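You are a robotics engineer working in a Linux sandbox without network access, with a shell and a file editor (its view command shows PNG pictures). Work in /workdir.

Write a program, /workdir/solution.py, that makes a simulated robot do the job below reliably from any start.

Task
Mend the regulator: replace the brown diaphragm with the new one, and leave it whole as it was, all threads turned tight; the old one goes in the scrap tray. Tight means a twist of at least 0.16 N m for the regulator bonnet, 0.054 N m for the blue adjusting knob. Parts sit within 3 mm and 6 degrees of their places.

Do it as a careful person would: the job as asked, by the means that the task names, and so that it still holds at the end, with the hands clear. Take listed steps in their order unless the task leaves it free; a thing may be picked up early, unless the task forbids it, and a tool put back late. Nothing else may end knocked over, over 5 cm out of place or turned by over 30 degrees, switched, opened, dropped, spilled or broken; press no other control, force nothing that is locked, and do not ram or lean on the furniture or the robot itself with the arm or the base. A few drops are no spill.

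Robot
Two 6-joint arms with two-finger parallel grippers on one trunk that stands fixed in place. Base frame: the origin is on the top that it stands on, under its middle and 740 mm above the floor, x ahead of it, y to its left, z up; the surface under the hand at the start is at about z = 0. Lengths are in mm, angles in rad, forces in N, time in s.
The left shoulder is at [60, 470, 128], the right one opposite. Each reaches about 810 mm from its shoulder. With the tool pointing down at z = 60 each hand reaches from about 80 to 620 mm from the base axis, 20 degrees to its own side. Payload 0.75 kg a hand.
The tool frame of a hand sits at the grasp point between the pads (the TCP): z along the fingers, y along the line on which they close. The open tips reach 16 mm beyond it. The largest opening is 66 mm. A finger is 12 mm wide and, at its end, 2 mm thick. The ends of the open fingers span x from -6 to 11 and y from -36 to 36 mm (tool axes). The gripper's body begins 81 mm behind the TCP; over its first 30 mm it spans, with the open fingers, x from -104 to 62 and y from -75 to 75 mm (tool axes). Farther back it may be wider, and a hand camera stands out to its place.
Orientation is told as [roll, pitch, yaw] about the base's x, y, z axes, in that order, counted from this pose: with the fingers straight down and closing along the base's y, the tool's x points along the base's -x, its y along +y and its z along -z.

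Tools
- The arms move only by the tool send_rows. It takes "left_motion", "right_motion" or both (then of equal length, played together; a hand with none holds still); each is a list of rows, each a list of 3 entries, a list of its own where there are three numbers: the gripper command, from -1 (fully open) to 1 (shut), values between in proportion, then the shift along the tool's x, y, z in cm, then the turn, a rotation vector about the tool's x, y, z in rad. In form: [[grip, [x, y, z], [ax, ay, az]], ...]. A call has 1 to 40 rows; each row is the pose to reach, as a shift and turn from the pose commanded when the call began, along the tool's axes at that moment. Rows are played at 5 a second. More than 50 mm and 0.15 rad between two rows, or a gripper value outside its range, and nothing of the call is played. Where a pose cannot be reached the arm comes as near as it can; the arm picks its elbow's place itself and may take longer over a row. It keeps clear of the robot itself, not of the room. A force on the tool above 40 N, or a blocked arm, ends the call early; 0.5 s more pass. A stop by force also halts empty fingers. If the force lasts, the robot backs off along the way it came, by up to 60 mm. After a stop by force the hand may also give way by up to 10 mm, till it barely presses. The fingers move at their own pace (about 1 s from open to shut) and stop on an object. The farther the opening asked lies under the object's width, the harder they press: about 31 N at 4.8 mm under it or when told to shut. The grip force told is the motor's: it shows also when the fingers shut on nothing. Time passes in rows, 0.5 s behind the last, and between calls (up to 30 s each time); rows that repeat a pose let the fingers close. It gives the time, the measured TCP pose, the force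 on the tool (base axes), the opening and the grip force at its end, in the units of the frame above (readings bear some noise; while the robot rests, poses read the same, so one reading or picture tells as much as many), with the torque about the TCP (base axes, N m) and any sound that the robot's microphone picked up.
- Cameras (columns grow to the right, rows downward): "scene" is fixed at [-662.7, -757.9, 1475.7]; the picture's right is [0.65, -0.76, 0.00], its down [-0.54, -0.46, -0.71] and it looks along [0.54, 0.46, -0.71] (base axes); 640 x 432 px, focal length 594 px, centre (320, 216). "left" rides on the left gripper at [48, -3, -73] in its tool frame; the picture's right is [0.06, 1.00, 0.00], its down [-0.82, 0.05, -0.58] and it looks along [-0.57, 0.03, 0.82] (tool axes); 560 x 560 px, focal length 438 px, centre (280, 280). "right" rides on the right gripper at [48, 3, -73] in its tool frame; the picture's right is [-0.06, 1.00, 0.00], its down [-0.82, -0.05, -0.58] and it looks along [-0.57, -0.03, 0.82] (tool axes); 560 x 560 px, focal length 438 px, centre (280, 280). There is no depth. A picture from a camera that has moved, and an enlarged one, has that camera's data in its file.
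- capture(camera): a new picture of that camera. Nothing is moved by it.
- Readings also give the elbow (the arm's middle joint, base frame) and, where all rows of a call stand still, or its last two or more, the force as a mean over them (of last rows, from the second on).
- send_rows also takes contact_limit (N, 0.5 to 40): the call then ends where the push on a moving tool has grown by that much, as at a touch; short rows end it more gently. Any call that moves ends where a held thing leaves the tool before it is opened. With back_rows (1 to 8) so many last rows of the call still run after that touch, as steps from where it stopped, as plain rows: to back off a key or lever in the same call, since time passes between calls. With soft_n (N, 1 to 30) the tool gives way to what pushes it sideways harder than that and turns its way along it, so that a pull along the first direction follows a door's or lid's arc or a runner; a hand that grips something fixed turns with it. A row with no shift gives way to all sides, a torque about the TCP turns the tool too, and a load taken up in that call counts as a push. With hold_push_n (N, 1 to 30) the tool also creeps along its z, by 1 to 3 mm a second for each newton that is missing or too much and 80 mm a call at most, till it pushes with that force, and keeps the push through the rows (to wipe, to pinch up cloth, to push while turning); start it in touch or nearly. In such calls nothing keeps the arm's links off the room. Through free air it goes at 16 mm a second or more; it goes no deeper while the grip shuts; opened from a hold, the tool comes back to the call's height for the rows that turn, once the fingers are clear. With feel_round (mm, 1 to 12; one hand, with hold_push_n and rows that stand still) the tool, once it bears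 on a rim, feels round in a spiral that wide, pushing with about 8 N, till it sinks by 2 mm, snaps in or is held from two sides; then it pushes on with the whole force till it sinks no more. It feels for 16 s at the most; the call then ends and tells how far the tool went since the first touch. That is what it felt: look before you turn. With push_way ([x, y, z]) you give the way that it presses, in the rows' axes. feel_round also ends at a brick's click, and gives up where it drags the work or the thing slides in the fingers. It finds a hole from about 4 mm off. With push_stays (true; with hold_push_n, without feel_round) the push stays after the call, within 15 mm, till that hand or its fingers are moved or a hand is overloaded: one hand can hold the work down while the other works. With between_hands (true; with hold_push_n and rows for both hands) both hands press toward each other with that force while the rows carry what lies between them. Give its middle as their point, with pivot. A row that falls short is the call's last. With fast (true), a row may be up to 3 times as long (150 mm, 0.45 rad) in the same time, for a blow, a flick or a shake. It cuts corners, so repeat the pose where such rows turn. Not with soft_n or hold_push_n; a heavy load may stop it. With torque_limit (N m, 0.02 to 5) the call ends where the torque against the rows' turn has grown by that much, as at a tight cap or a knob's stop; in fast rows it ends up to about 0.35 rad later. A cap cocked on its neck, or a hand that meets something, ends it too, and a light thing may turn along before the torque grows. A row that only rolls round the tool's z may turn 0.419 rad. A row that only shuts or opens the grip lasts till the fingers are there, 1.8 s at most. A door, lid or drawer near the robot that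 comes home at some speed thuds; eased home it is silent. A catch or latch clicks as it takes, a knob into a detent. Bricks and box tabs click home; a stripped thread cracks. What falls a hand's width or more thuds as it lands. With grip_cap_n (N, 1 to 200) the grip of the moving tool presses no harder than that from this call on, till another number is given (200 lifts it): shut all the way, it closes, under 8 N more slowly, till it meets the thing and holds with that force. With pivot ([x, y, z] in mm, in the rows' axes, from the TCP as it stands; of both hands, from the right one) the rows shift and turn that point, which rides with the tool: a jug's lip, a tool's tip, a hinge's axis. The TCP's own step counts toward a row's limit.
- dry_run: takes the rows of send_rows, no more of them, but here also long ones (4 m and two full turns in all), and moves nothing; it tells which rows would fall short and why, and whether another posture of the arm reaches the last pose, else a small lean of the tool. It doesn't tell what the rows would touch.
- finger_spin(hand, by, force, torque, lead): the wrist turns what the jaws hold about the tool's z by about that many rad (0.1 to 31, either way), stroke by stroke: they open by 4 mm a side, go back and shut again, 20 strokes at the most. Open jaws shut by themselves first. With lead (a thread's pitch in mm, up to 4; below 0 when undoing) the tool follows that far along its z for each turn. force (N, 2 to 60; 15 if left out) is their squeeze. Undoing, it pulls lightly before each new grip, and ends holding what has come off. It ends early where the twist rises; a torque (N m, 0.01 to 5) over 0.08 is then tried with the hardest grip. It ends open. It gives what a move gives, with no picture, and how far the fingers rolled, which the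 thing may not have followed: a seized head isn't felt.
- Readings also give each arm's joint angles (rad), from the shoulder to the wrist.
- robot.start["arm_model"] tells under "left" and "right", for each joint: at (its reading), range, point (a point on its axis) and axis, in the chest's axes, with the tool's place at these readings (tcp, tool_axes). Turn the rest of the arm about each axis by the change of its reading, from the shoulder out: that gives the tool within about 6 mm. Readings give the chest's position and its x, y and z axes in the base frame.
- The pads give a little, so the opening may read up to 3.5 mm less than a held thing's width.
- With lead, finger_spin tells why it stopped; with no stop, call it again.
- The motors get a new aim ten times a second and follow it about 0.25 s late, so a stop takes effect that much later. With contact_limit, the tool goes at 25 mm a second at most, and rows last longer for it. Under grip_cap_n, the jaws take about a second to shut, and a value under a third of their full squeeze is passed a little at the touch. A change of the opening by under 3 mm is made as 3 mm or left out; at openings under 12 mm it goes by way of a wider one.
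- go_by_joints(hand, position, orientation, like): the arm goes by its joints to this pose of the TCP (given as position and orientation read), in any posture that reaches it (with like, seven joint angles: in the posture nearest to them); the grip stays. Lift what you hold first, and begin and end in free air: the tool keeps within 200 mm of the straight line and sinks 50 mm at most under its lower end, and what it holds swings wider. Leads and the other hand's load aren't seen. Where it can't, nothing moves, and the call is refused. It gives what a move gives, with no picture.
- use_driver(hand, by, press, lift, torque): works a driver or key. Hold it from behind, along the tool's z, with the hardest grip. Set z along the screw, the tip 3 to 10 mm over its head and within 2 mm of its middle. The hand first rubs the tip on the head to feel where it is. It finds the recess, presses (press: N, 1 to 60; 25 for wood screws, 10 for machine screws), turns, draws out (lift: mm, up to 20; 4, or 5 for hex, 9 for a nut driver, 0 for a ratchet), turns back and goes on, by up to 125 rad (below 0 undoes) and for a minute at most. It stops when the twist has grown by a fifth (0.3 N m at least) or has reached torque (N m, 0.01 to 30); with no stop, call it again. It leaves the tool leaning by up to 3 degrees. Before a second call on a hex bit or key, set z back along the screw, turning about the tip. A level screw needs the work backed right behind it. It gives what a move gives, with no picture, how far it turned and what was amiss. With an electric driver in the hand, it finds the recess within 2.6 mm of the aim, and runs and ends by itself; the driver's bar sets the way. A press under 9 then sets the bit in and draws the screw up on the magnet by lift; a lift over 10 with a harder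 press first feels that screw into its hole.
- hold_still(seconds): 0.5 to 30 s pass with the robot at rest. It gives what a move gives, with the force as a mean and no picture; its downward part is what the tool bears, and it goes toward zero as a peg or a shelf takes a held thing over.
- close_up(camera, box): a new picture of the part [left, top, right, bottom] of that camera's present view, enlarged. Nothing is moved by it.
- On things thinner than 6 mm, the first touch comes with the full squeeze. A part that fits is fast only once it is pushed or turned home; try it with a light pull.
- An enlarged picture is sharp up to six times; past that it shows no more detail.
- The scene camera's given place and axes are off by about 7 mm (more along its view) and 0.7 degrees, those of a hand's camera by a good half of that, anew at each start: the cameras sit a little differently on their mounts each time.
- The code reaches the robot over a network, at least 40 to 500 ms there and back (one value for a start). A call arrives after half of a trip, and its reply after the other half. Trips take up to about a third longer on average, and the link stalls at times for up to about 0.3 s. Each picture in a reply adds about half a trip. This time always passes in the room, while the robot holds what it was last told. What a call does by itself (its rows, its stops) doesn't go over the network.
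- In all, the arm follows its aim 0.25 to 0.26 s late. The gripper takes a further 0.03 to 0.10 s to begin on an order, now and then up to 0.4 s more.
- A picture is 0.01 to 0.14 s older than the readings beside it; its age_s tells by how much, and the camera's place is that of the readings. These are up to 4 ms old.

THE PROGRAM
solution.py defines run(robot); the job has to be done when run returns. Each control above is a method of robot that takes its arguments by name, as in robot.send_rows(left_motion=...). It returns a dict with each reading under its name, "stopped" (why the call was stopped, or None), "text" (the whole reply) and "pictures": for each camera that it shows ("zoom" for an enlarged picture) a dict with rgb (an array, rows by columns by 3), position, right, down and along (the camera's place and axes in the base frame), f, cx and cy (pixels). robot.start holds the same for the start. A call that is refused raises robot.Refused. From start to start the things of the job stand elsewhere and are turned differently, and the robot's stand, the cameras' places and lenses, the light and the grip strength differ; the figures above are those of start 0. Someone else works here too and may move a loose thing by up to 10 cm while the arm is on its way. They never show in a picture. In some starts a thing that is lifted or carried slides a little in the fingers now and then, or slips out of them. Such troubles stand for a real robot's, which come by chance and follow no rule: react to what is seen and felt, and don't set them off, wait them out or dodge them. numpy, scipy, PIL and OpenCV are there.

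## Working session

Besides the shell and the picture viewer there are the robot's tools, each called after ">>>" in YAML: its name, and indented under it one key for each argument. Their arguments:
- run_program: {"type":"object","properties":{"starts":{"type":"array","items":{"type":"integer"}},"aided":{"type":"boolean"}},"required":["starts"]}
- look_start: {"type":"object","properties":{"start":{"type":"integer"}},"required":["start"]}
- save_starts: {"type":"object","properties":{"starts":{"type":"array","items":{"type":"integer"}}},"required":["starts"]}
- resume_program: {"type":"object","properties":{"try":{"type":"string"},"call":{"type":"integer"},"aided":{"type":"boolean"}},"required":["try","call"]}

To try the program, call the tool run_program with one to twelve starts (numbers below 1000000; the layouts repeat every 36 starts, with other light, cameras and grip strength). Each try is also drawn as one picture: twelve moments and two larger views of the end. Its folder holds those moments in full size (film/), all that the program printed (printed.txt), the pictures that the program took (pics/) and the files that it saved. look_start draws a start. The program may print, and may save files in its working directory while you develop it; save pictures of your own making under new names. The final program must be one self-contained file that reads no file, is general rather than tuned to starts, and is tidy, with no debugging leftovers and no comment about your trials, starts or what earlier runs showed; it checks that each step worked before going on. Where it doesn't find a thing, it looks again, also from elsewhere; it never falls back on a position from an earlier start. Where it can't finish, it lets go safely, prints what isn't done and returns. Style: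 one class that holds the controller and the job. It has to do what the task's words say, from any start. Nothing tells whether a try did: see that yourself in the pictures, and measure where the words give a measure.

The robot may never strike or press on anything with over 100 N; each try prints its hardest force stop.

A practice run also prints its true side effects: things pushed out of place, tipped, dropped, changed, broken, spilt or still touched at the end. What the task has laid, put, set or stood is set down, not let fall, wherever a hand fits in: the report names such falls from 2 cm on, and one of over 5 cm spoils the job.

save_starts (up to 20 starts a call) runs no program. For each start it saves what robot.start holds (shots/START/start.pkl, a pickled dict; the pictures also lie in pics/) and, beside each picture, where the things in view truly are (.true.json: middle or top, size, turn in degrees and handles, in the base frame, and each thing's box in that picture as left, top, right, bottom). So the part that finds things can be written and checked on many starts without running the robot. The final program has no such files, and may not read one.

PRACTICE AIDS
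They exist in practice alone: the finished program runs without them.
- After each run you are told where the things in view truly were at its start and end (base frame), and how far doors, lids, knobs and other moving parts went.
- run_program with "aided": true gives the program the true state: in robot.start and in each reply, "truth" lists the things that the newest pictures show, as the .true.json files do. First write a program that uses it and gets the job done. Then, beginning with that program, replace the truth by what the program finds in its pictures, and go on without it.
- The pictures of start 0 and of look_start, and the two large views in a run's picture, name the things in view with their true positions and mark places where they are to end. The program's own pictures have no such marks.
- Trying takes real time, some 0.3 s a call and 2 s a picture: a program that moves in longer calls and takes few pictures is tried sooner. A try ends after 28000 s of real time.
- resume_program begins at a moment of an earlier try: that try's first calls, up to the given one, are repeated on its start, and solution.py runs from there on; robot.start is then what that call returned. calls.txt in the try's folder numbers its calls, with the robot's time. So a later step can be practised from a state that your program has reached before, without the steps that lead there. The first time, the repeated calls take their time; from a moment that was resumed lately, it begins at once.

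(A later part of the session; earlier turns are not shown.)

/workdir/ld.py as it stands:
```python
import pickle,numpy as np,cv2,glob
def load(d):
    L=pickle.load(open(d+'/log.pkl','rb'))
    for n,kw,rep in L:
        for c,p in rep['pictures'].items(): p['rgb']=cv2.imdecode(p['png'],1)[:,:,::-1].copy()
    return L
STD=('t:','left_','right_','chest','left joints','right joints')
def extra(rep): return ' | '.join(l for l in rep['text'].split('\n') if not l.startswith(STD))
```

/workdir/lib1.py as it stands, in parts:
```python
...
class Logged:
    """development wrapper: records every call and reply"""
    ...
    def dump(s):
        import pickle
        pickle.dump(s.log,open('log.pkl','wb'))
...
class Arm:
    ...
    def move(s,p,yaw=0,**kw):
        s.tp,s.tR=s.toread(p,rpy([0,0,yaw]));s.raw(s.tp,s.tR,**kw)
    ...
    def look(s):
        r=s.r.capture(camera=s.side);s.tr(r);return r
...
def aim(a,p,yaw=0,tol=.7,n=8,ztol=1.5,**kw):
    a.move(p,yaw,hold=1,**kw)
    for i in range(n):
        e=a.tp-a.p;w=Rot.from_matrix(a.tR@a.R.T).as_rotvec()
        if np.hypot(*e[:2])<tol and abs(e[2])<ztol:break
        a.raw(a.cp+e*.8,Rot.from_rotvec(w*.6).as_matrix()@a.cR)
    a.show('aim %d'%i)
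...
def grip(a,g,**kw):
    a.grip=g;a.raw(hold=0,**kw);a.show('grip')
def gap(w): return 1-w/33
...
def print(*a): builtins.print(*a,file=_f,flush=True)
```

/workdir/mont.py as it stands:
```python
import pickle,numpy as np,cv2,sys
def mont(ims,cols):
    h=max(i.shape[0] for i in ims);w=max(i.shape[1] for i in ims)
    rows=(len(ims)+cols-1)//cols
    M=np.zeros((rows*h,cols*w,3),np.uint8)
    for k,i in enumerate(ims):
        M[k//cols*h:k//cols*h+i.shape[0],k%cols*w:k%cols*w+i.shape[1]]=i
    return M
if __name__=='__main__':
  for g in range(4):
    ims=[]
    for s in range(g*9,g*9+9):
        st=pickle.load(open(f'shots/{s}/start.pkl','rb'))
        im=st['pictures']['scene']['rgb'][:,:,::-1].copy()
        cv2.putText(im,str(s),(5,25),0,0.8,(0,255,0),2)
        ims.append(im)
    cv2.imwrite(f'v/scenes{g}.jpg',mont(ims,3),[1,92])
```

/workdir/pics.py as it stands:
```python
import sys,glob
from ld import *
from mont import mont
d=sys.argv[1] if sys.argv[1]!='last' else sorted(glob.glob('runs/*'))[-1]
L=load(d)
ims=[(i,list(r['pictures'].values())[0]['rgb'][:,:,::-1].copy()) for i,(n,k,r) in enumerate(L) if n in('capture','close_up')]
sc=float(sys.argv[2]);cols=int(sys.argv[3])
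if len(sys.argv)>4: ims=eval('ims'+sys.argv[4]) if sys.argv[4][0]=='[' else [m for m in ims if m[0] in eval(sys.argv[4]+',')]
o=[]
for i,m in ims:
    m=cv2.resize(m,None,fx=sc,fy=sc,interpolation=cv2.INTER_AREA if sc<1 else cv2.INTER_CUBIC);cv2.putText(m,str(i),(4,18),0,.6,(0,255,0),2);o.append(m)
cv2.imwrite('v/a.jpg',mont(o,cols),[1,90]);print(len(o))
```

View /workdir/v/a.jpg

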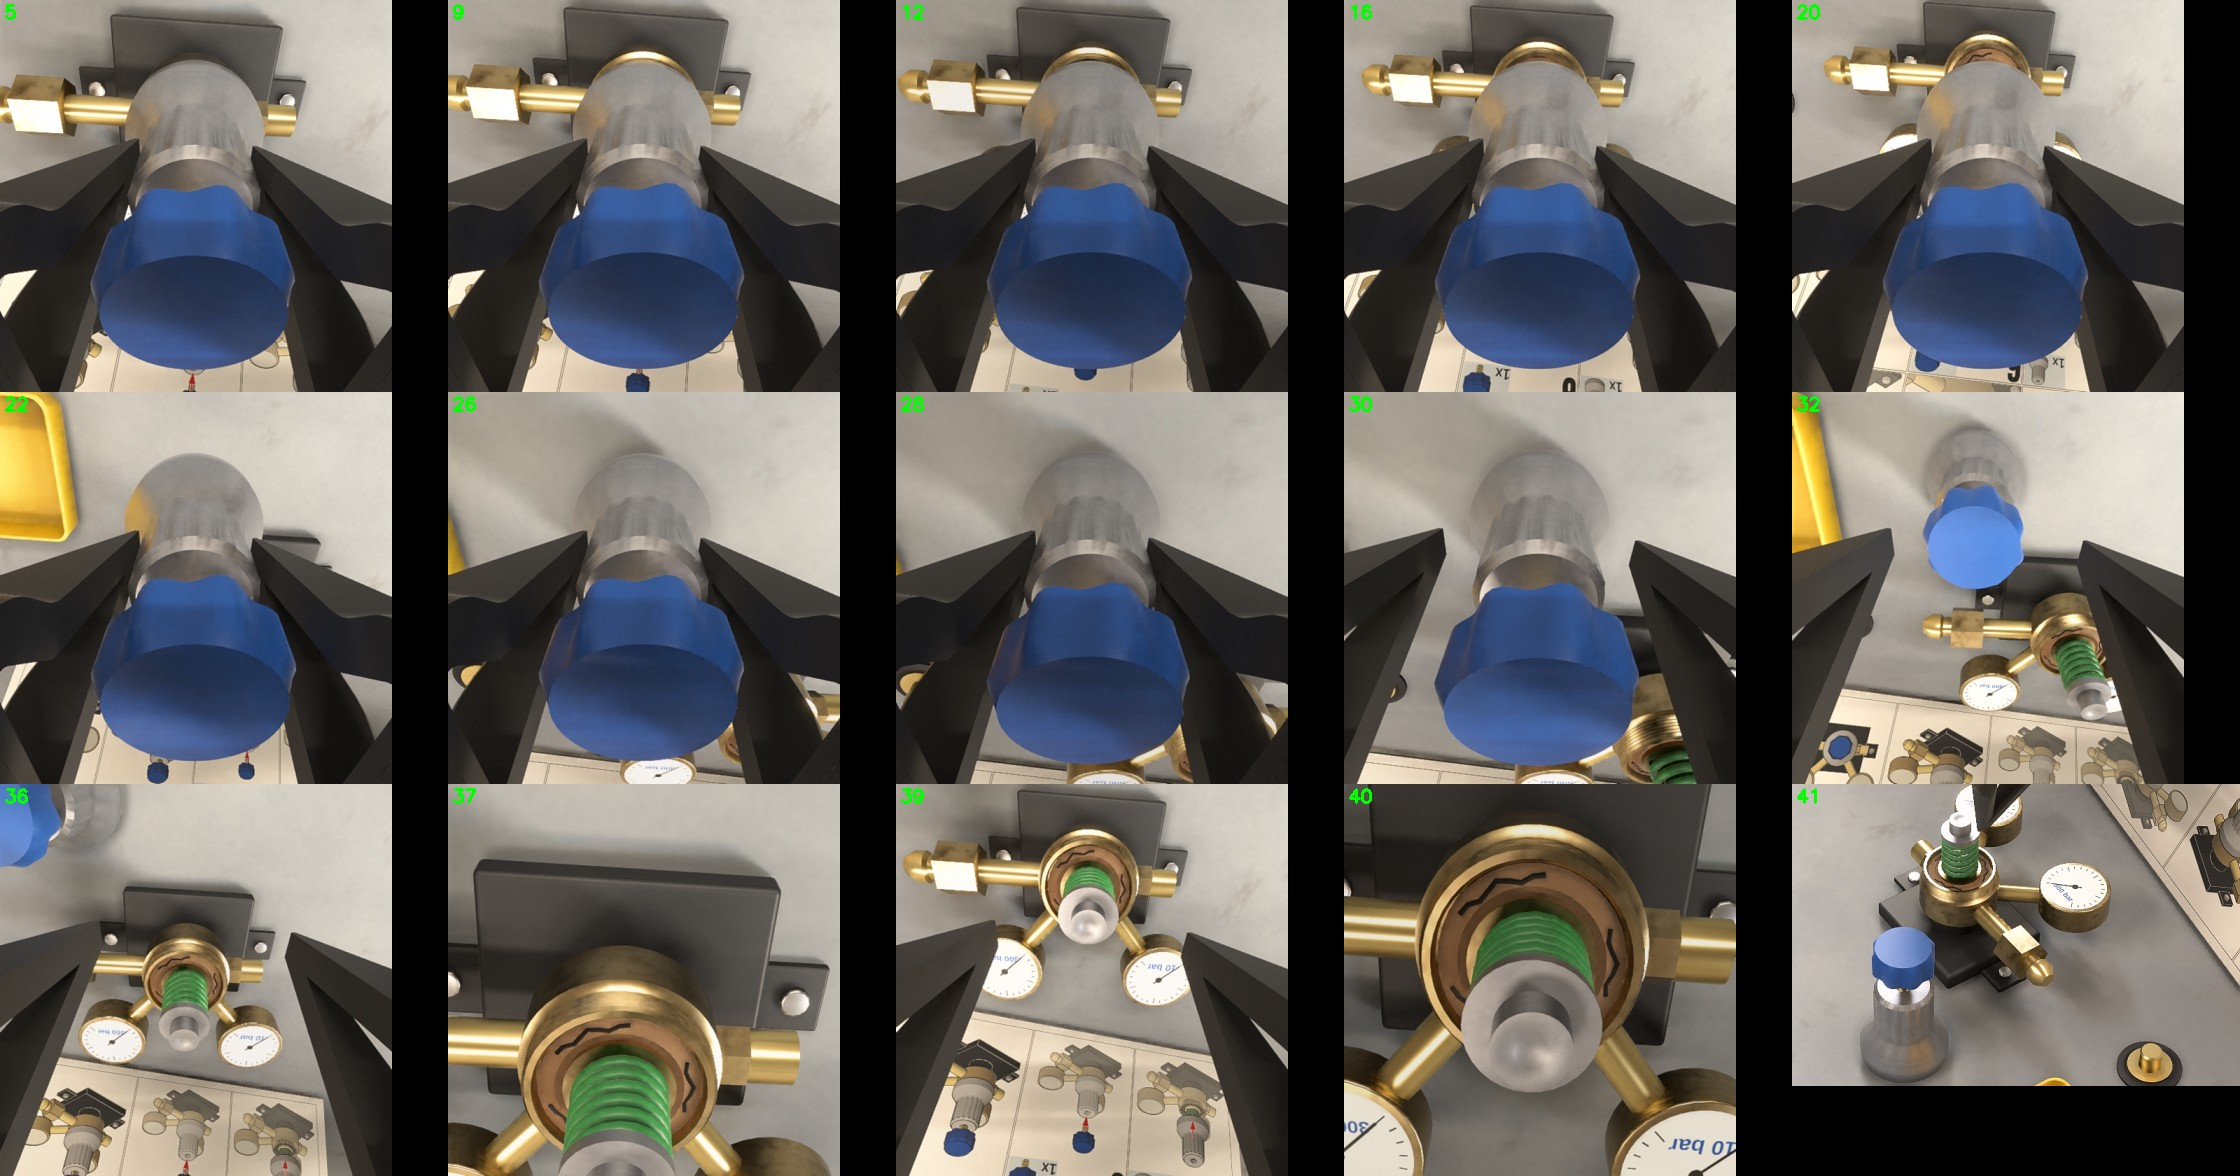

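```bash
cd /workdir; cat >> lib1.py <<'E'
def tru(a,name):
    r=a.r.capture(camera='scene')
    for t in r['truth']:
        if t['name']==name and 'centre' in t: return np.array(t['centre'])
def zoom(a,box=[160,120,400,360]): a.r.close_up(camera='left',box=box)
E
cat lib1.py > solution.py; cat >> solution.py <<'E'
def run(robot):
    robot=Logged(robot)
    a=Arm(robot,[1.28,0.13,0.32,-2.77,-0.77,0.53])
    try:
        a.grip=gap(44)
        aim(a,[300,270,128]);a.look()
        aim(a,[300,270,86],step=10);a.look()
        grip(a,1,grip_cap_n=12);a.look()
        aim(a,[300,270,100],step=6,n=2);a.look()
        aim(a,[300,270,125],step=10,n=2);a.look()
        a.move([200,330,125]);a.look()
        aim(a,[200,330,35]);a.look()
        aim(a,[200,330,25],step=4,n=2);a.look()
        grip(a,gap(44));a.look()
        a.move([200,330,75],step=15);a.look()
        a.move([200,330,125],step=15);a.look()
        a.grip=gap(34)
        aim(a,[300,270,110]);a.look();zoom(a,[160,40,400,280])
        aim(a,[300,270,80],step=10);a.look()
        grip(a,1,grip_cap_n=15);a.look()
        aim(a,[300,270,95],step=6,n=2);a.look()
        a.move([300,270,125]);a.look();zoom(a,[160,40,400,280])
        a.move([300,120,125]);a.move([214,51,100]);a.look()
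        aim(a,[214,51,30],n=1);a.look()
        grip(a,gap(34));a.look()
        a.move([214,51,110]);a.look()
        aim(a,[332,93,70],n=1);a.look()
        aim(a,[332,93,45],n=4);a.look();zoom(a,[160,40,400,280])
        aim(a,[332,93,23],step=8);a.look()
        grip(a,1,grip_cap_n=15);a.look()
        a.move([332,93,110]);a.look()
        aim(a,[300,270,110]);a.look()
        aim(a,[300,270,90]);a.look();zoom(a)
    finally: robot.dump()
E
```

```text
(no output)
```

>>> resume_program:
  try: "012_start8"
  call: 123
  aided: true

```text
start 8: the program ran to its end; ended at 279 s after 107 calls; force stops 0; side effects: reg diaphragm is still touched; picture: runs/013_start8/film.png
truly, at the start (base frame, mm): new diaphragm middle [332.0, 93.0, 9.0], turned -124.0 degrees; regulator bonnet middle [300.0, 270.0, 84.0], turned -90.0 degrees; blue adjusting knob middle [300.0, 270.0, 129.0], turned -90.0 degrees; scrap tray top [214.0, 51.0, 4.0], turned -91.0 degrees; leaflet middle [545.0, 211.0, 133.0], turned -101.0 degrees; red hose plug middle [418.0, -410.0, 9.0], turned -90.0 degrees; red hose middle [325.0, -337.0, 5.0]; red hose plug middle [418.0, -265.0, 9.0], turned -90.0 degrees; scrap tray middle [214.0, 51.0, 15.0], turned -91.0 degrees; blue hose plug middle [418.0, -205.0, 9.0], turned -90.0 degrees; hose chart middle [680.0, -500.0, 148.0], turned -90.0 degrees
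truly, at the end (base frame, mm): new diaphragm middle [296.0, 269.0, 76.0], turned -124.0 degrees; green spring middle [201.0, 329.0, 16.0], turned -90.0 degrees; spring button middle [201.0, 329.0, 36.0], turned -90.0 degrees; regulator bonnet middle [206.0, 198.0, 32.0], turned 97.0 degrees; blue adjusting knob middle [206.0, 198.0, 80.0], turned 98.0 degrees; brown diaphragm middle [216.0, 51.0, 13.0], turned -84.0 degrees; scrap tray top [214.0, 51.0, 4.0], turned -91.0 degrees; leaflet middle [545.0, 211.0, 133.0], turned -101.0 degrees; scrap tray middle [214.0, 51.0, 15.0], turned -91.0 degrees; red hose plug middle [418.0, -410.0, 9.0], turned -90.0 degrees; red hose middle [325.0, -337.0, 5.0]; red hose plug middle [418.0, -265.0, 9.0], turned -90.0 degrees; blue hose plug middle [418.0, -205.0, 9.0], turned -90.0 degrees; hose chart middle [680.0, -500.0, 148.0], turned -90.0 degrees
```

```bash
cd /workdir; cat > last.sh <<'E'
cd /workdir; d=$(ls -d runs/* | tail -1); echo $d; python3 - $d <<'P'
import sys
seen={}
for l in open(sys.argv[1]+'/dbg.txt'):
    l=l.rstrip()
    if l.startswith('      '):
        k=l.split('[')[0]
        if seen.get(k)==l: continue
        seen[k]=l
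    print(l[:260])
P
tail -1 $d/calls.txt
E
bash last.sh | sed 's/lag \[[^]]*\]//; s/T \[[^]]*\]//'; python3 pics.py last .55 7
```

```text
runs/013_start8
aim 2 t 177.7 true [300.  269.7 127. ] [-0.2  0.1 -0.5]  F [0.9, -1.1, 4.8]  gap 44.2 0.1
      new diaphragm [332.0, 93.0, 9.0] [44.0, 44.0, 18.0] yaw -124.0 tilt 0 [0.0, 18.0]
      green spring [300.0, 270.0, 77.0] [26.0, 26.0, 32.0] yaw -90.0 tilt 0 [61.0, 93.0]
      spring button [300.0, 270.0, 97.0] [26.0, 26.0, 20.0] yaw -90.0 tilt 0 [87.0, 107.0]
      regulator bonnet [206.0, 198.0, 32.0] [59.0, 59.0, 64.0] yaw 97.0 tilt 0 [0.0, 64.0]
      blue adjusting knob [206.0, 198.0, 80.0] [42.0, 42.0, 40.0] yaw 98.0 tilt 0 [60.0, 100.0]
      brown diaphragm [300.0, 270.0, 66.0] [44.0, 44.0, 18.0] yaw -90.0 tilt 0 [57.0, 75.0]
aim 3 t 182.8 true [299.9 270.5  85.2] [ 0.  -0.1 -0. ]  F [2.1, -1.4, 4.3]  gap 44.2 0.2
grip t 185.1 true [299.2 271.   84.2] [0.3 0.2 0.1]  F [-1.5, 2.5, 0.9]  gap 25.3 11.1
      green spring [300.0, 271.0, 77.0] [26.0, 26.0, 32.0] yaw -90.0 tilt 0 [61.0, 93.0]
      spring button [300.0, 271.0, 97.0] [26.0, 26.0, 20.0] yaw -90.0 tilt 0 [87.0, 107.0]
aim 1 t 189.2 true [299.6 270.5  99.7] [0.1 0.2 0.1]  F [0.2, -0.5, -7.6]  gap 25.3 10.3
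      green spring [300.0, 270.0, 93.0] [26.0, 26.0, 32.0] yaw -90.0 tilt 0 [76.0, 109.0]
      spring button [300.0, 270.0, 113.0] [26.0, 26.0, 20.0] yaw -90.0 tilt 0 [102.0, 123.0]
aim 1 t 192.0 true [299.6 269.7 123.5] [ 0.3  0.4 -0.2]  F [1.3, -1.5, -6.7]  gap 25.3 10.4
      green spring [300.0, 269.0, 117.0] [26.0, 26.0, 32.0] yaw -90.0 tilt 0 [100.0, 133.0]
      spring button [300.0, 269.0, 137.0] [26.0, 26.0, 20.0] yaw -90.0 tilt 0 [126.0, 147.0]
      green spring [203.0, 324.0, 116.0] [26.0, 26.0, 32.0] yaw -90.0 tilt 1 [100.0, 133.0]
      spring button [203.0, 324.0, 136.0] [26.0, 26.0, 20.0] yaw -90.0 tilt 1 [126.0, 147.0]
aim 7 t 203.0 true [199.5 329.8  35. ] [ 0.2  0.3 -0. ]  F [-2.8, 2.9, -5.0]  gap 25.3 10.8
      green spring [200.0, 329.0, 27.0] [26.0, 26.0, 32.0] yaw -90.0 tilt 0 [11.0, 43.0]
      spring button [200.0, 329.0, 47.0] [26.0, 26.0, 20.0] yaw -90.0 tilt 0 [37.0, 57.0]
aim 1 t 207.1 true [200.8 329.7  24.8] [-0.  -0.1  0.1]  F [2.2, -1.9, 4.3]  gap 25.3 10.6
      green spring [201.0, 329.0, 17.0] [26.0, 26.0, 32.0] yaw -90.0 tilt 0 [1.0, 33.0]
      spring button [201.0, 329.0, 37.0] [26.0, 26.0, 20.0] yaw -90.0 tilt 0 [27.0, 47.0]
grip t 208.8 true [200.9 329.6  24.3] [-0.1 -0.2  0. ]  F [2.3, -2.3, 3.9]  gap 44.2 0.1
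      green spring [201.0, 329.0, 16.0] [26.0, 26.0, 32.0] yaw -90.0 tilt 0 [0.0, 32.0]
      spring button [201.0, 329.0, 36.0] [26.0, 26.0, 20.0] yaw -90.0 tilt 0 [26.0, 46.0]
aim 1 t 216.0 true [300.4 269.4 109.5] [-0.  -0.1 -0.2]  F [-7.2, 6.1, -4.1]  gap 34.2 0.0
aim 7 t 226.7 true [299.4 269.6  79.2] [ 0.   0.2 -0.2]  F [-6.7, 5.6, -3.3]  gap 34.2 0.1
grip t 228.8 true [300.4 269.7  79.2] [ 0.2 -0.  -0.3]  F [0.1, -0.1, 1.5]  gap 13.8 13.9
      brown diaphragm [300.0, 269.0, 66.0] [44.0, 44.0, 18.0] yaw -90.0 tilt 0 [57.0, 75.0]
aim 1 t 232.8 true [299.9 269.8  95.1] [0.3 0.4 0.1]  F [0.7, 0.6, -9.4]  gap 13.8 13.5
      brown diaphragm [300.0, 269.0, 82.0] [44.0, 44.0, 18.0] yaw -90.0 tilt 0 [73.0, 91.0]
      brown diaphragm [299.0, 270.0, 106.0] [44.0, 44.0, 18.0] yaw -90.0 tilt 1 [97.0, 116.0]
      brown diaphragm [216.0, 53.0, 85.0] [44.0, 44.0, 18.0] yaw -85.0 tilt 1 [75.0, 94.0]
aim 0 t 241.3 true [215.   51.1  30.2] [-0.1 -0.5  0.1]  F [0.5, -2.4, 3.3]  gap 13.8 13.5
      brown diaphragm [217.0, 50.0, 15.0] [44.0, 44.0, 18.0] yaw -85.0 tilt 0 [6.0, 24.0]
grip t 243.0 true [214.3  51.4  28.8] [-0.1 -0.4  0.1]  F [1.2, -4.5, 4.2]  gap 33.9 0.0
      brown diaphragm [216.0, 51.0, 13.0] [44.0, 44.0, 18.0] yaw -84.0 tilt 0 [4.0, 22.0]
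aim 0 t 248.1 true [331.5  93.3  70.6] [ 0.1 -0.  -0.2]  F [-6.6, 9.5, 1.1]  gap 33.9 0.1
aim 3 t 253.9 true [331.3  93.4  41.9] [0.2 0.4 0.2]  F [0.7, -0.9, -0.3]  gap 33.9 0.0
aim 5 t 261.3 true [332.1  93.4  23.1] [ 0.2  0.2 -0.1]  F [-7.6, 10.3, 1.2]  gap 33.9 0.1
grip t 263.5 true [334.1  92.5  24.3] [ 0.1 -0.  -0.1]  F [-6.2, 7.6, 1.0]  gap 13.8 13.6
      new diaphragm [333.0, 93.0, 9.0] [44.0, 44.0, 18.0] yaw -124.0 tilt 0 [0.0, 18.0]
      new diaphragm [331.0, 97.0, 81.0] [44.0, 44.0, 18.0] yaw -124.0 tilt 2 [71.0, 91.0]
aim 7 t 275.8 true [299.  270.3 110.2] [-0.   0.  -0.2]  F [1.2, -1.3, -2.0]  gap 13.8 13.3
      new diaphragm [296.0, 270.0, 95.0] [44.0, 44.0, 18.0] yaw -124.0 tilt 0 [86.0, 104.0]
aim 1 t 278.4 true [299.7 269.6  91.1] [-0.2 -0.3 -0.1]  F [-0.1, -0.7, 5.2]  gap 13.8 13.9
      new diaphragm [297.0, 269.0, 76.0] [44.0, 44.0, 18.0] yaw -124.0 tilt 0 [67.0, 85.0]
230 279.1 s close_up
31
```

View /workdir/v/a.jpg

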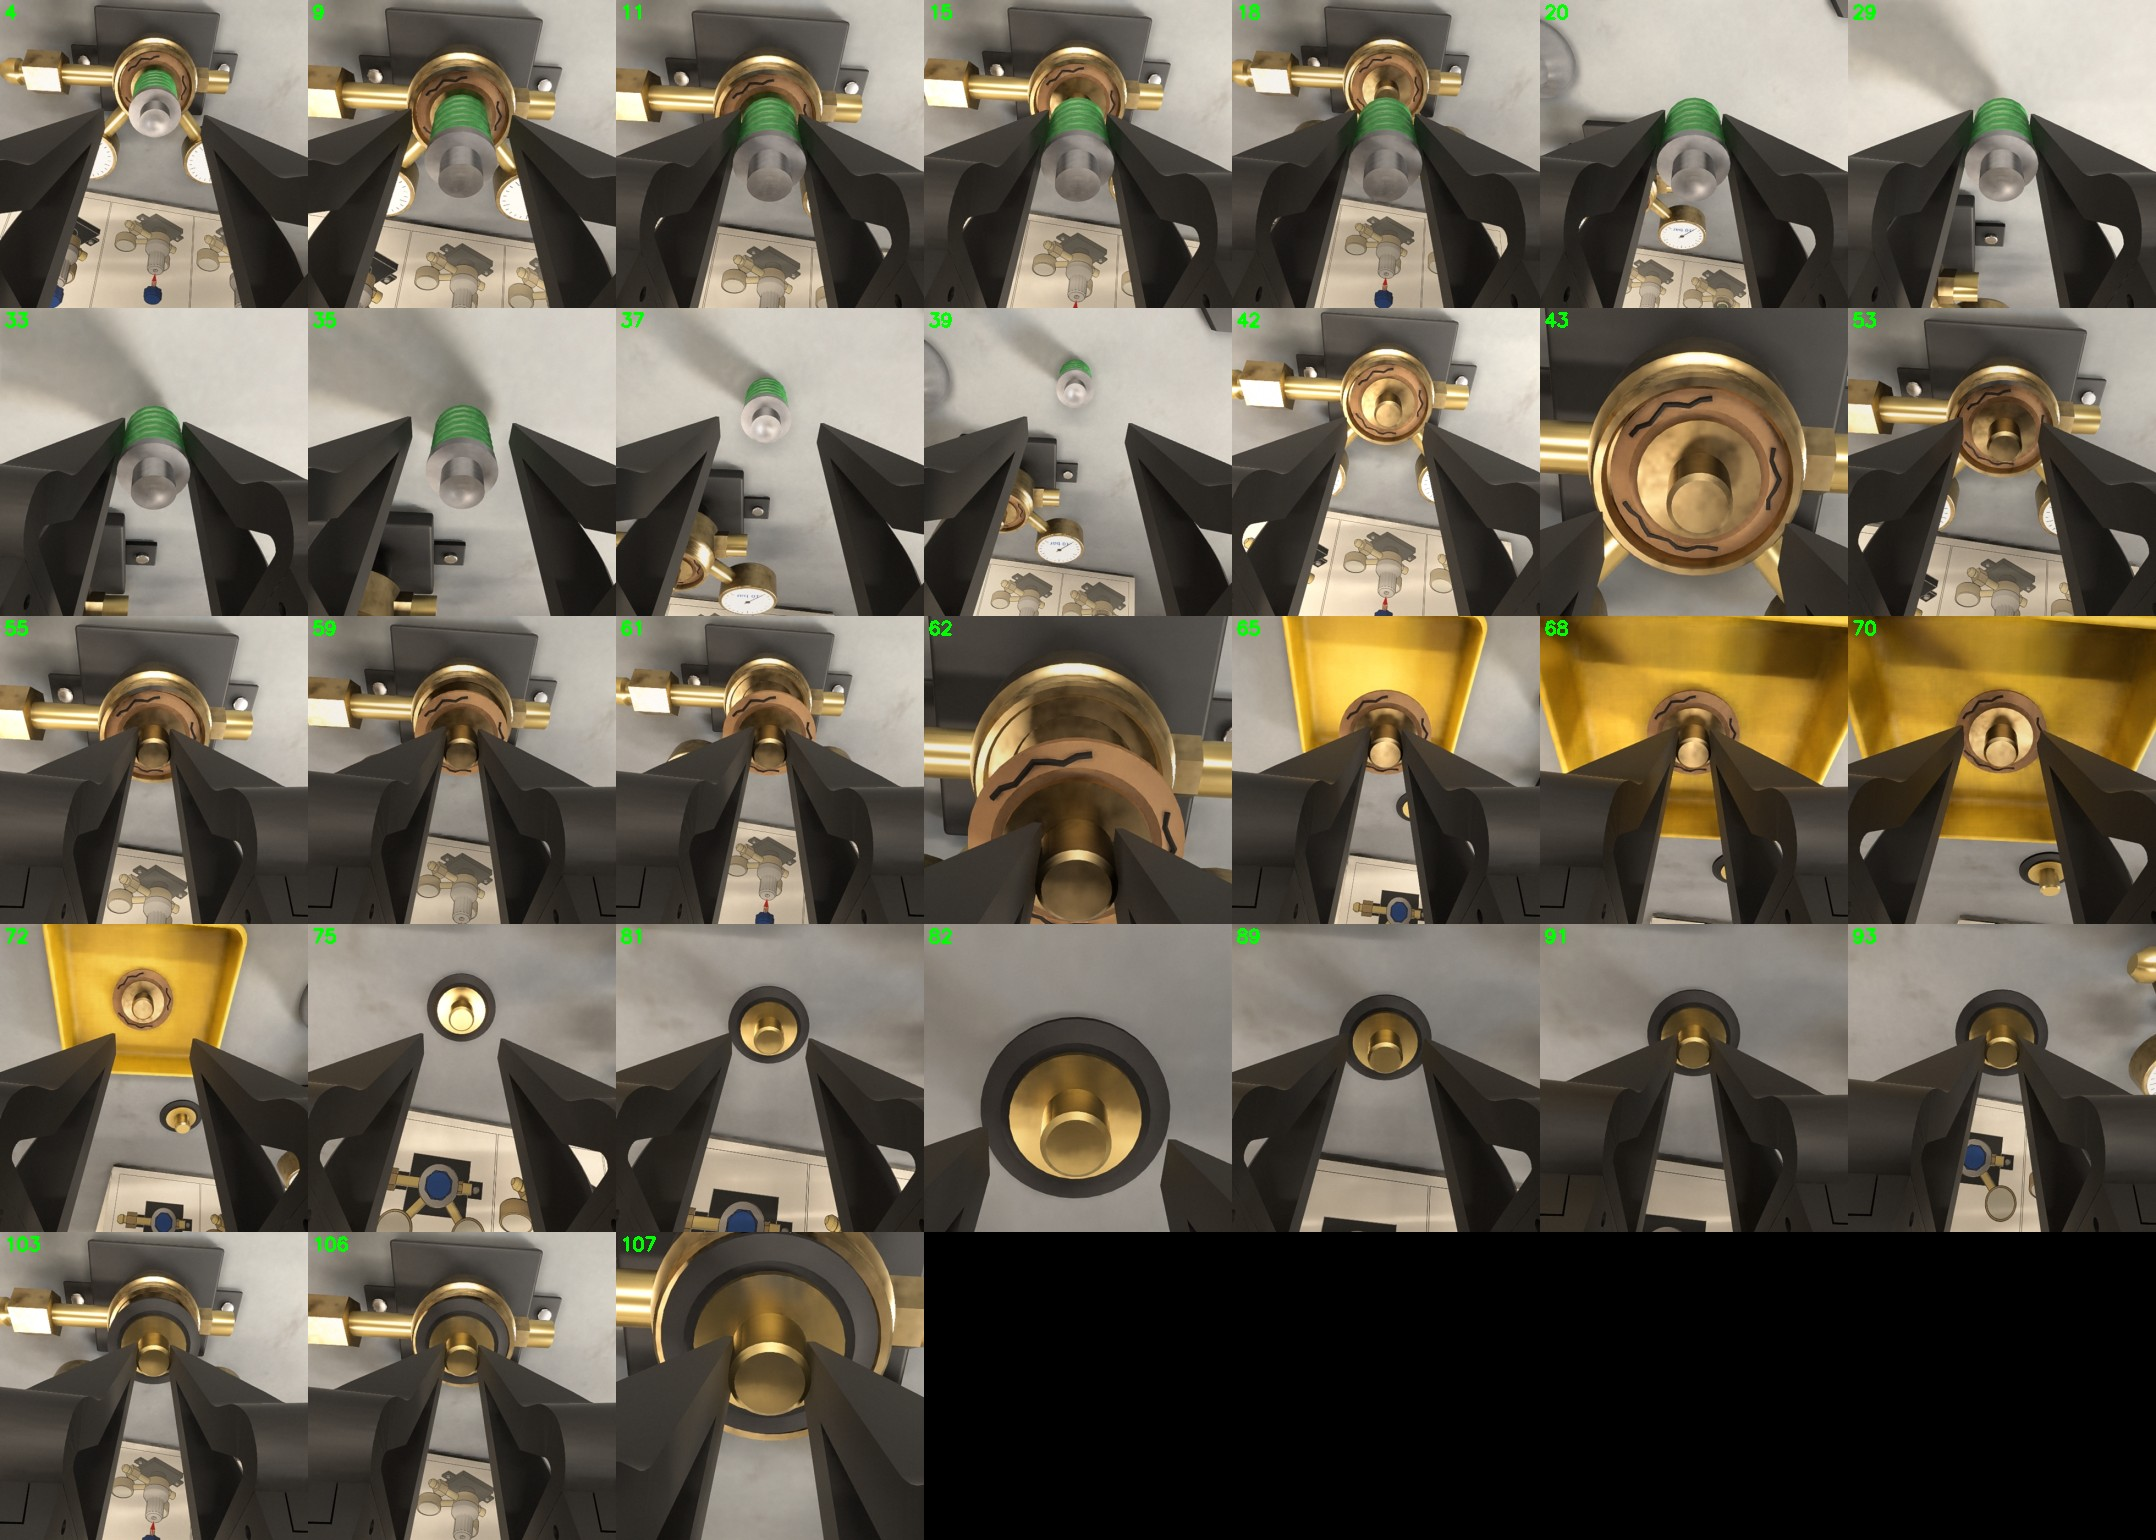

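```bash
cd /workdir; ls; ls runs; cat lib1.py; cat kin.py; cat devlog.py; cat last.sh; cat pics.py; cat ld.py
```

```text
ba0.py
ba1.pkl
ba1.py
ba2.pkl
ba2.py
ba3.pkl
ba3.py
ba4.py
devlog.py
kin.py
last.sh
lay.py
ld.py
lib0.py
lib1.py
mont.py
pics
pics.py
runs
shots
solution.py
start0
trk.py
v
002_start1
004_start8
005_start1
005_start4
005_start8
006_start8
007_start8
008_start8
009_start8
010_start8
011_start8
012_start8
013_start8
import numpy as np
from scipy.spatial.transform import Rotation as Rot
R0=np.diag([-1.,1,-1])
def rpy(o): return Rot.from_euler('xyz',o).as_matrix()@R0
JI=[0,1,3,4,5,6]
def chain(m,q):
    R=np.eye(3);t=np.zeros(3);A=[];P=[]
    for k,j in enumerate(JI):
        a=np.array(m['axis'][j]);a=a/np.linalg.norm(a);p=np.array(m['point'][j])
        A.append(R@a);P.append(R@p+t+[0,0,128])
        Q=Rot.from_rotvec(a*(q[k]-m['at'][j])).as_matrix()
        t=R@(p-Q@p)+t;R=R@Q
    return np.array(A),np.array(P),R@m['tcp']+t+[0,0,128],R@np.array(m['tool_axes']).T
def jac(m,q):
    A,P,t,R=chain(m,q);return np.vstack([np.cross(A,t-P).T,A.T])
class Logged:
    """development wrapper: records every call and reply"""
    def __init__(s,robot):
        s._r=robot; s.start=robot.start; s.Refused=robot.Refused; s.log=[('start',{},s._strip(robot.start))]
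    def _strip(s,rep):
        import cv2
        o=dict(rep); o['pictures']={c:{**{k:v for k,v in p.items() if k!='rgb'},'png':cv2.imencode('.png',p['rgb'][:,:,::-1])[1]} for c,p in rep.get('pictures',{}).items()}
        return o
    def __getattr__(s,n):
        f=getattr(s._r,n)
        def g(**kw):
            rep=f(**kw); s.log.append((n,kw,s._strip(rep))); return rep
        return g
    def dump(s):
        import pickle
        pickle.dump(s.log,open('log.pkl','wb'))
np.set_printoptions(suppress=True,precision=2,linewidth=200)
def torpy(R): return Rot.from_matrix(R@R0).as_euler('xyz')
STD=('t:','left_','right_','chest','left joints','right joints')
def extra(rep): return ' | '.join(l for l in rep['text'].split('\n') if not l.startswith(STD))
def ik(m,q,p,R):
    q=q.copy()
    for i in range(30):
        A,P,t,Q=chain(m,q);e=np.r_[p-t,Rot.from_matrix(R@Q.T).as_rotvec()]
        d=np.linalg.solve(np.vstack([np.cross(A,t-P).T,A.T]),e);q+=d/max(1,np.abs(d).max()/.3)
        if np.abs(d).max()<1e-6:break
    return q
class Arm:
    def __init__(s,robot,dq,side='left'):
        s.r=robot; s.side=side; s.last=robot.start; s.m=robot.start.get('arm_model',{}).get(side) or MODEL;s.dq=np.radians(dq)
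        s.grip=1-s.last[side+'_finger_gap']/33 if s.last[side+'_gripper_force']<3 else 1.; s.grip=max(-1,s.grip); s.sync()
    def sync(s): s.cp=s.p;s.cR=s.R
    p=property(lambda s:np.array(s.last[s.side+'_position'],float))
    R=property(lambda s:rpy(s.last[s.side+'_orientation']))
    q=property(lambda s:np.array(s.last[s.side+'_joint angles'])[JI])
    def true(s):
        return chain(s.m,ik(s.m,s.q,s.p,s.R)+s.dq)[2:]
    def toread(s,p,R): return chain(s.m,ik(s.m,s.q,np.array(p,float),R)-s.dq)[2:]
    def show(s,tag=''):
        l=s.last;k=s.side;p,R=s.true()
        print(tag,'t',l['t'],'true',p.round(1),np.degrees(torpy(R)).round(1),'lag',(s.cp-s.p).round(1),'F',l[k+'_wrist_force'],'T',l[k+'_ft_torque'],'gap',l[k+'_finger_gap'],l[k+'_gripper_force'],l['stopped'] or '',extra(l))
    def raw(s,p=None,R=None,grip=None,step=30,astep=0.12,hold=0,**kw):
        p=s.cp if p is None else np.array(p,float); R=s.cR if R is None else R
        if grip is not None: s.grip=grip
        d=s.cR.T@(p-s.cp); w=Rot.from_matrix(s.cR.T@R).as_rotvec()
        n=int(max(1,np.ceil(np.linalg.norm(d)/step),np.ceil(np.linalg.norm(w)/astep)))
        rows=[[s.grip,list(map(float,d*min(1,(i+1)/n)/10)),list(map(float,w*min(1,(i+1)/n)))] for i in range(n+hold)]
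        s.last=s.r.send_rows(**{s.side+'_motion':rows},**kw)
        s.cp,s.cR=p,R
        if s.last['stopped']: s.sync()
    def move(s,p,yaw=0,**kw):
        s.tp,s.tR=s.toread(p,rpy([0,0,yaw]));s.raw(s.tp,s.tR,**kw)
    def settle(s,n=4,tol=.5,gain=1,verbose=False):
        for i in range(n):
            e=s.tp-s.p;w=Rot.from_matrix(s.tR@s.R.T).as_rotvec()
            if np.linalg.norm(e)<tol:break
            s.raw(s.cp+e*gain,Rot.from_rotvec(w*gain).as_matrix()@s.cR,hold=1)
            if verbose: s.show('  settle')
    def call(s,name,**kw):
        s.last=getattr(s.r,name)(**kw);s.sync();s.show(name);s.grip=max(-1,1-s.last[s.side+'_finger_gap']/33) if s.last[s.side+'_gripper_force']<3 else 1.
    def look(s):
        r=s.r.capture(camera=s.side);s.tr(r);return r
    def tr(s,r=None):
        for t in (r or s.last).get('truth',[]):
            if any(k in t['name'] for k in('diaph','bonnet','knob','spring','button')) : print('     ',t['name'],t['centre'],t['size'],'yaw',t['yaw'],'tilt',t['tilt'],t['foot_top_z'])
MODEL= {'at': [0.47403, -0.20263, 0.0, 1.54497, -0.0007, 1.81357, 0.47264], 'range': [[-3.05433, 3.05433], [-1.81514, 1.22173], [0.0, 0.0], [0.03491, 3.10669], [-3.05433, 3.05433], [-1.8326, 2.19911], [-3.05433, 3.05433]], 'point': [[60.0, 470.0, -48.0], [60.0, 470.0, 0.0], [60.0, 470.0, 0.0], [58.2, 470.9, 305.9], [231.5, 382.0, 351.2], [318.2, 337.6, 373.8], [316.9, 338.3, 269.1]], 'axis': [[0.0, 0.0, -1.0], [0.4564, 0.8898, 0.0], [0.0, 0.0, 0.0], [0.4564, 0.8898, 0.0], [-0.8666, 0.4446, -0.2265], [0.4563, 0.8898, 0.0007], [0.0124, -0.0071, 0.9999]], 'slides': [False, False, False, False, False, False, False], 'tcp': [315.8, 339.0, 174.1], 'tool_axes': [[-0.9999, 0.0003, 0.0116], [0.0003, 1.0, 0.0071], [-0.0116, 0.0071, -0.9999]]}
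def aim(a,p,yaw=0,tol=.7,n=8,ztol=1.5,**kw):
    a.move(p,yaw,hold=1,**kw)
    for i in range(n):
        e=a.tp-a.p;w=Rot.from_matrix(a.tR@a.R.T).as_rotvec()
        if np.hypot(*e[:2])<tol and abs(e[2])<ztol:break
        a.raw(a.cp+e*.8,Rot.from_rotvec(w*.6).as_matrix()@a.cR)
    a.show('aim %d'%i)
def roll(a,ang,dz=0,step=.4,**kw):
    n=int(np.ceil(abs(ang)/step));rows=[[a.grip,[0,0,dz*(i+1)/n/10],[0,0,ang*(i+1)/n]] for i in range(n)]
    q=a.q[5]
    a.last=a.r.send_rows(**{a.side+'_motion':rows},**kw)
    a.cp=a.cp+a.cR[:,2]*dz;a.cR=a.cR@Rot.from_rotvec([0,0,ang]).as_matrix()
    if a.last['stopped']:a.sync()
    a.show('roll %.2f'%(a.q[5]-q))
def grip(a,g,**kw):
    a.grip=g;a.raw(hold=0,**kw);a.show('grip')
def gap(w): return 1-w/33
_f=open('dbg.txt','w')
import builtins
def print(*a): builtins.print(*a,file=_f,flush=True)
def tru(a,name):
    r=a.r.capture(camera='scene')
    for t in r['truth']:
        if t['name']==name and 'centre' in t: return np.array(t['centre'])
def zoom(a,box=[160,120,400,360]): a.r.close_up(camera='left',box=box)
import numpy as np
from scipy.spatial.transform import Rotation as Rot
R0=np.diag([-1.,1,-1])
def rpy(o): return Rot.from_euler('xyz',o).as_matrix()@R0
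JI=[0,1,3,4,5,6]
def chain(m,q):
    R=np.eye(3);t=np.zeros(3);A=[];P=[]
    for k,j in enumerate(JI):
        a=np.array(m['axis'][j]);a=a/np.linalg.norm(a);p=np.array(m['point'][j])
        A.append(R@a);P.append(R@p+t+[0,0,128])
        Q=Rot.from_rotvec(a*(q[k]-m['at'][j])).as_matrix()
        t=R@(p-Q@p)+t;R=R@Q
    return np.array(A),np.array(P),R@m['tcp']+t+[0,0,128],R@np.array(m['tool_axes']).T
def jac(m,q):
    A,P,t,R=chain(m,q);return np.vstack([np.cross(A,t-P).T,A.T])
class Logged:
    """development wrapper: records every call and reply"""
    def __init__(s,robot):
        s._r=robot; s.start=robot.start; s.Refused=robot.Refused; s.log=[('start',{},s._strip(robot.start))]
    def _strip(s,rep):
        import cv2
        o=dict(rep); o['pictures']={c:{**{k:v for k,v in p.items() if k!='rgb'},'png':cv2.imencode('.png',p['rgb'][:,:,::-1])[1]} for c,p in rep.get('pictures',{}).items()}
        return o
    def __getattr__(s,n):
        f=getattr(s._r,n)
        def g(**kw):
            rep=f(**kw); s.log.append((n,kw,s._strip(rep))); return rep
        return g
    def dump(s):
        import pickle
        pickle.dump(s.log,open('log.pkl','wb'))
cd /workdir; d=$(ls -d runs/* | tail -1); echo $d; python3 - $d <<'P'
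import sys
seen={}
for l in open(sys.argv[1]+'/dbg.txt'):
    l=l.rstrip()
    if l.startswith('      '):
        k=l.split('[')[0]
        if seen.get(k)==l: continue
        seen[k]=l
    print(l[:260])
P
tail -1 $d/calls.txt
import sys,glob
from ld import *
from mont import mont
d=sys.argv[1] if sys.argv[1]!='last' else sorted(glob.glob('runs/*'))[-1]
L=load(d)
ims=[(i,list(r['pictures'].values())[0]['rgb'][:,:,::-1].copy()) for i,(n,k,r) in enumerate(L) if n in('capture','close_up')]
sc=float(sys.argv[2]);cols=int(sys.argv[3])
if len(sys.argv)>4: ims=eval('ims'+sys.argv[4]) if sys.argv[4][0]=='[' else [m for m in ims if m[0] in eval(sys.argv[4]+',')]
o=[]
for i,m in ims:
    m=cv2.resize(m,None,fx=sc,fy=sc,interpolation=cv2.INTER_AREA if sc<1 else cv2.INTER_CUBIC);cv2.putText(m,str(i),(4,18),0,.6,(0,255,0),2);o.append(m)
cv2.imwrite('v/a.jpg',mont(o,cols),[1,90]);print(len(o))
import pickle,numpy as np,cv2,glob
def load(d):
    L=pickle.load(open(d+'/log.pkl','rb'))
    for n,kw,rep in L:
        for c,p in rep['pictures'].items(): p['rgb']=cv2.imdecode(p['png'],1)[:,:,::-1].copy()
    return L
STD=('t:','left_','right_','chest','left joints','right joints')
def extra(rep): return ' | '.join(l for l in rep['text'].split('\n') if not l.startswith(STD))
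```

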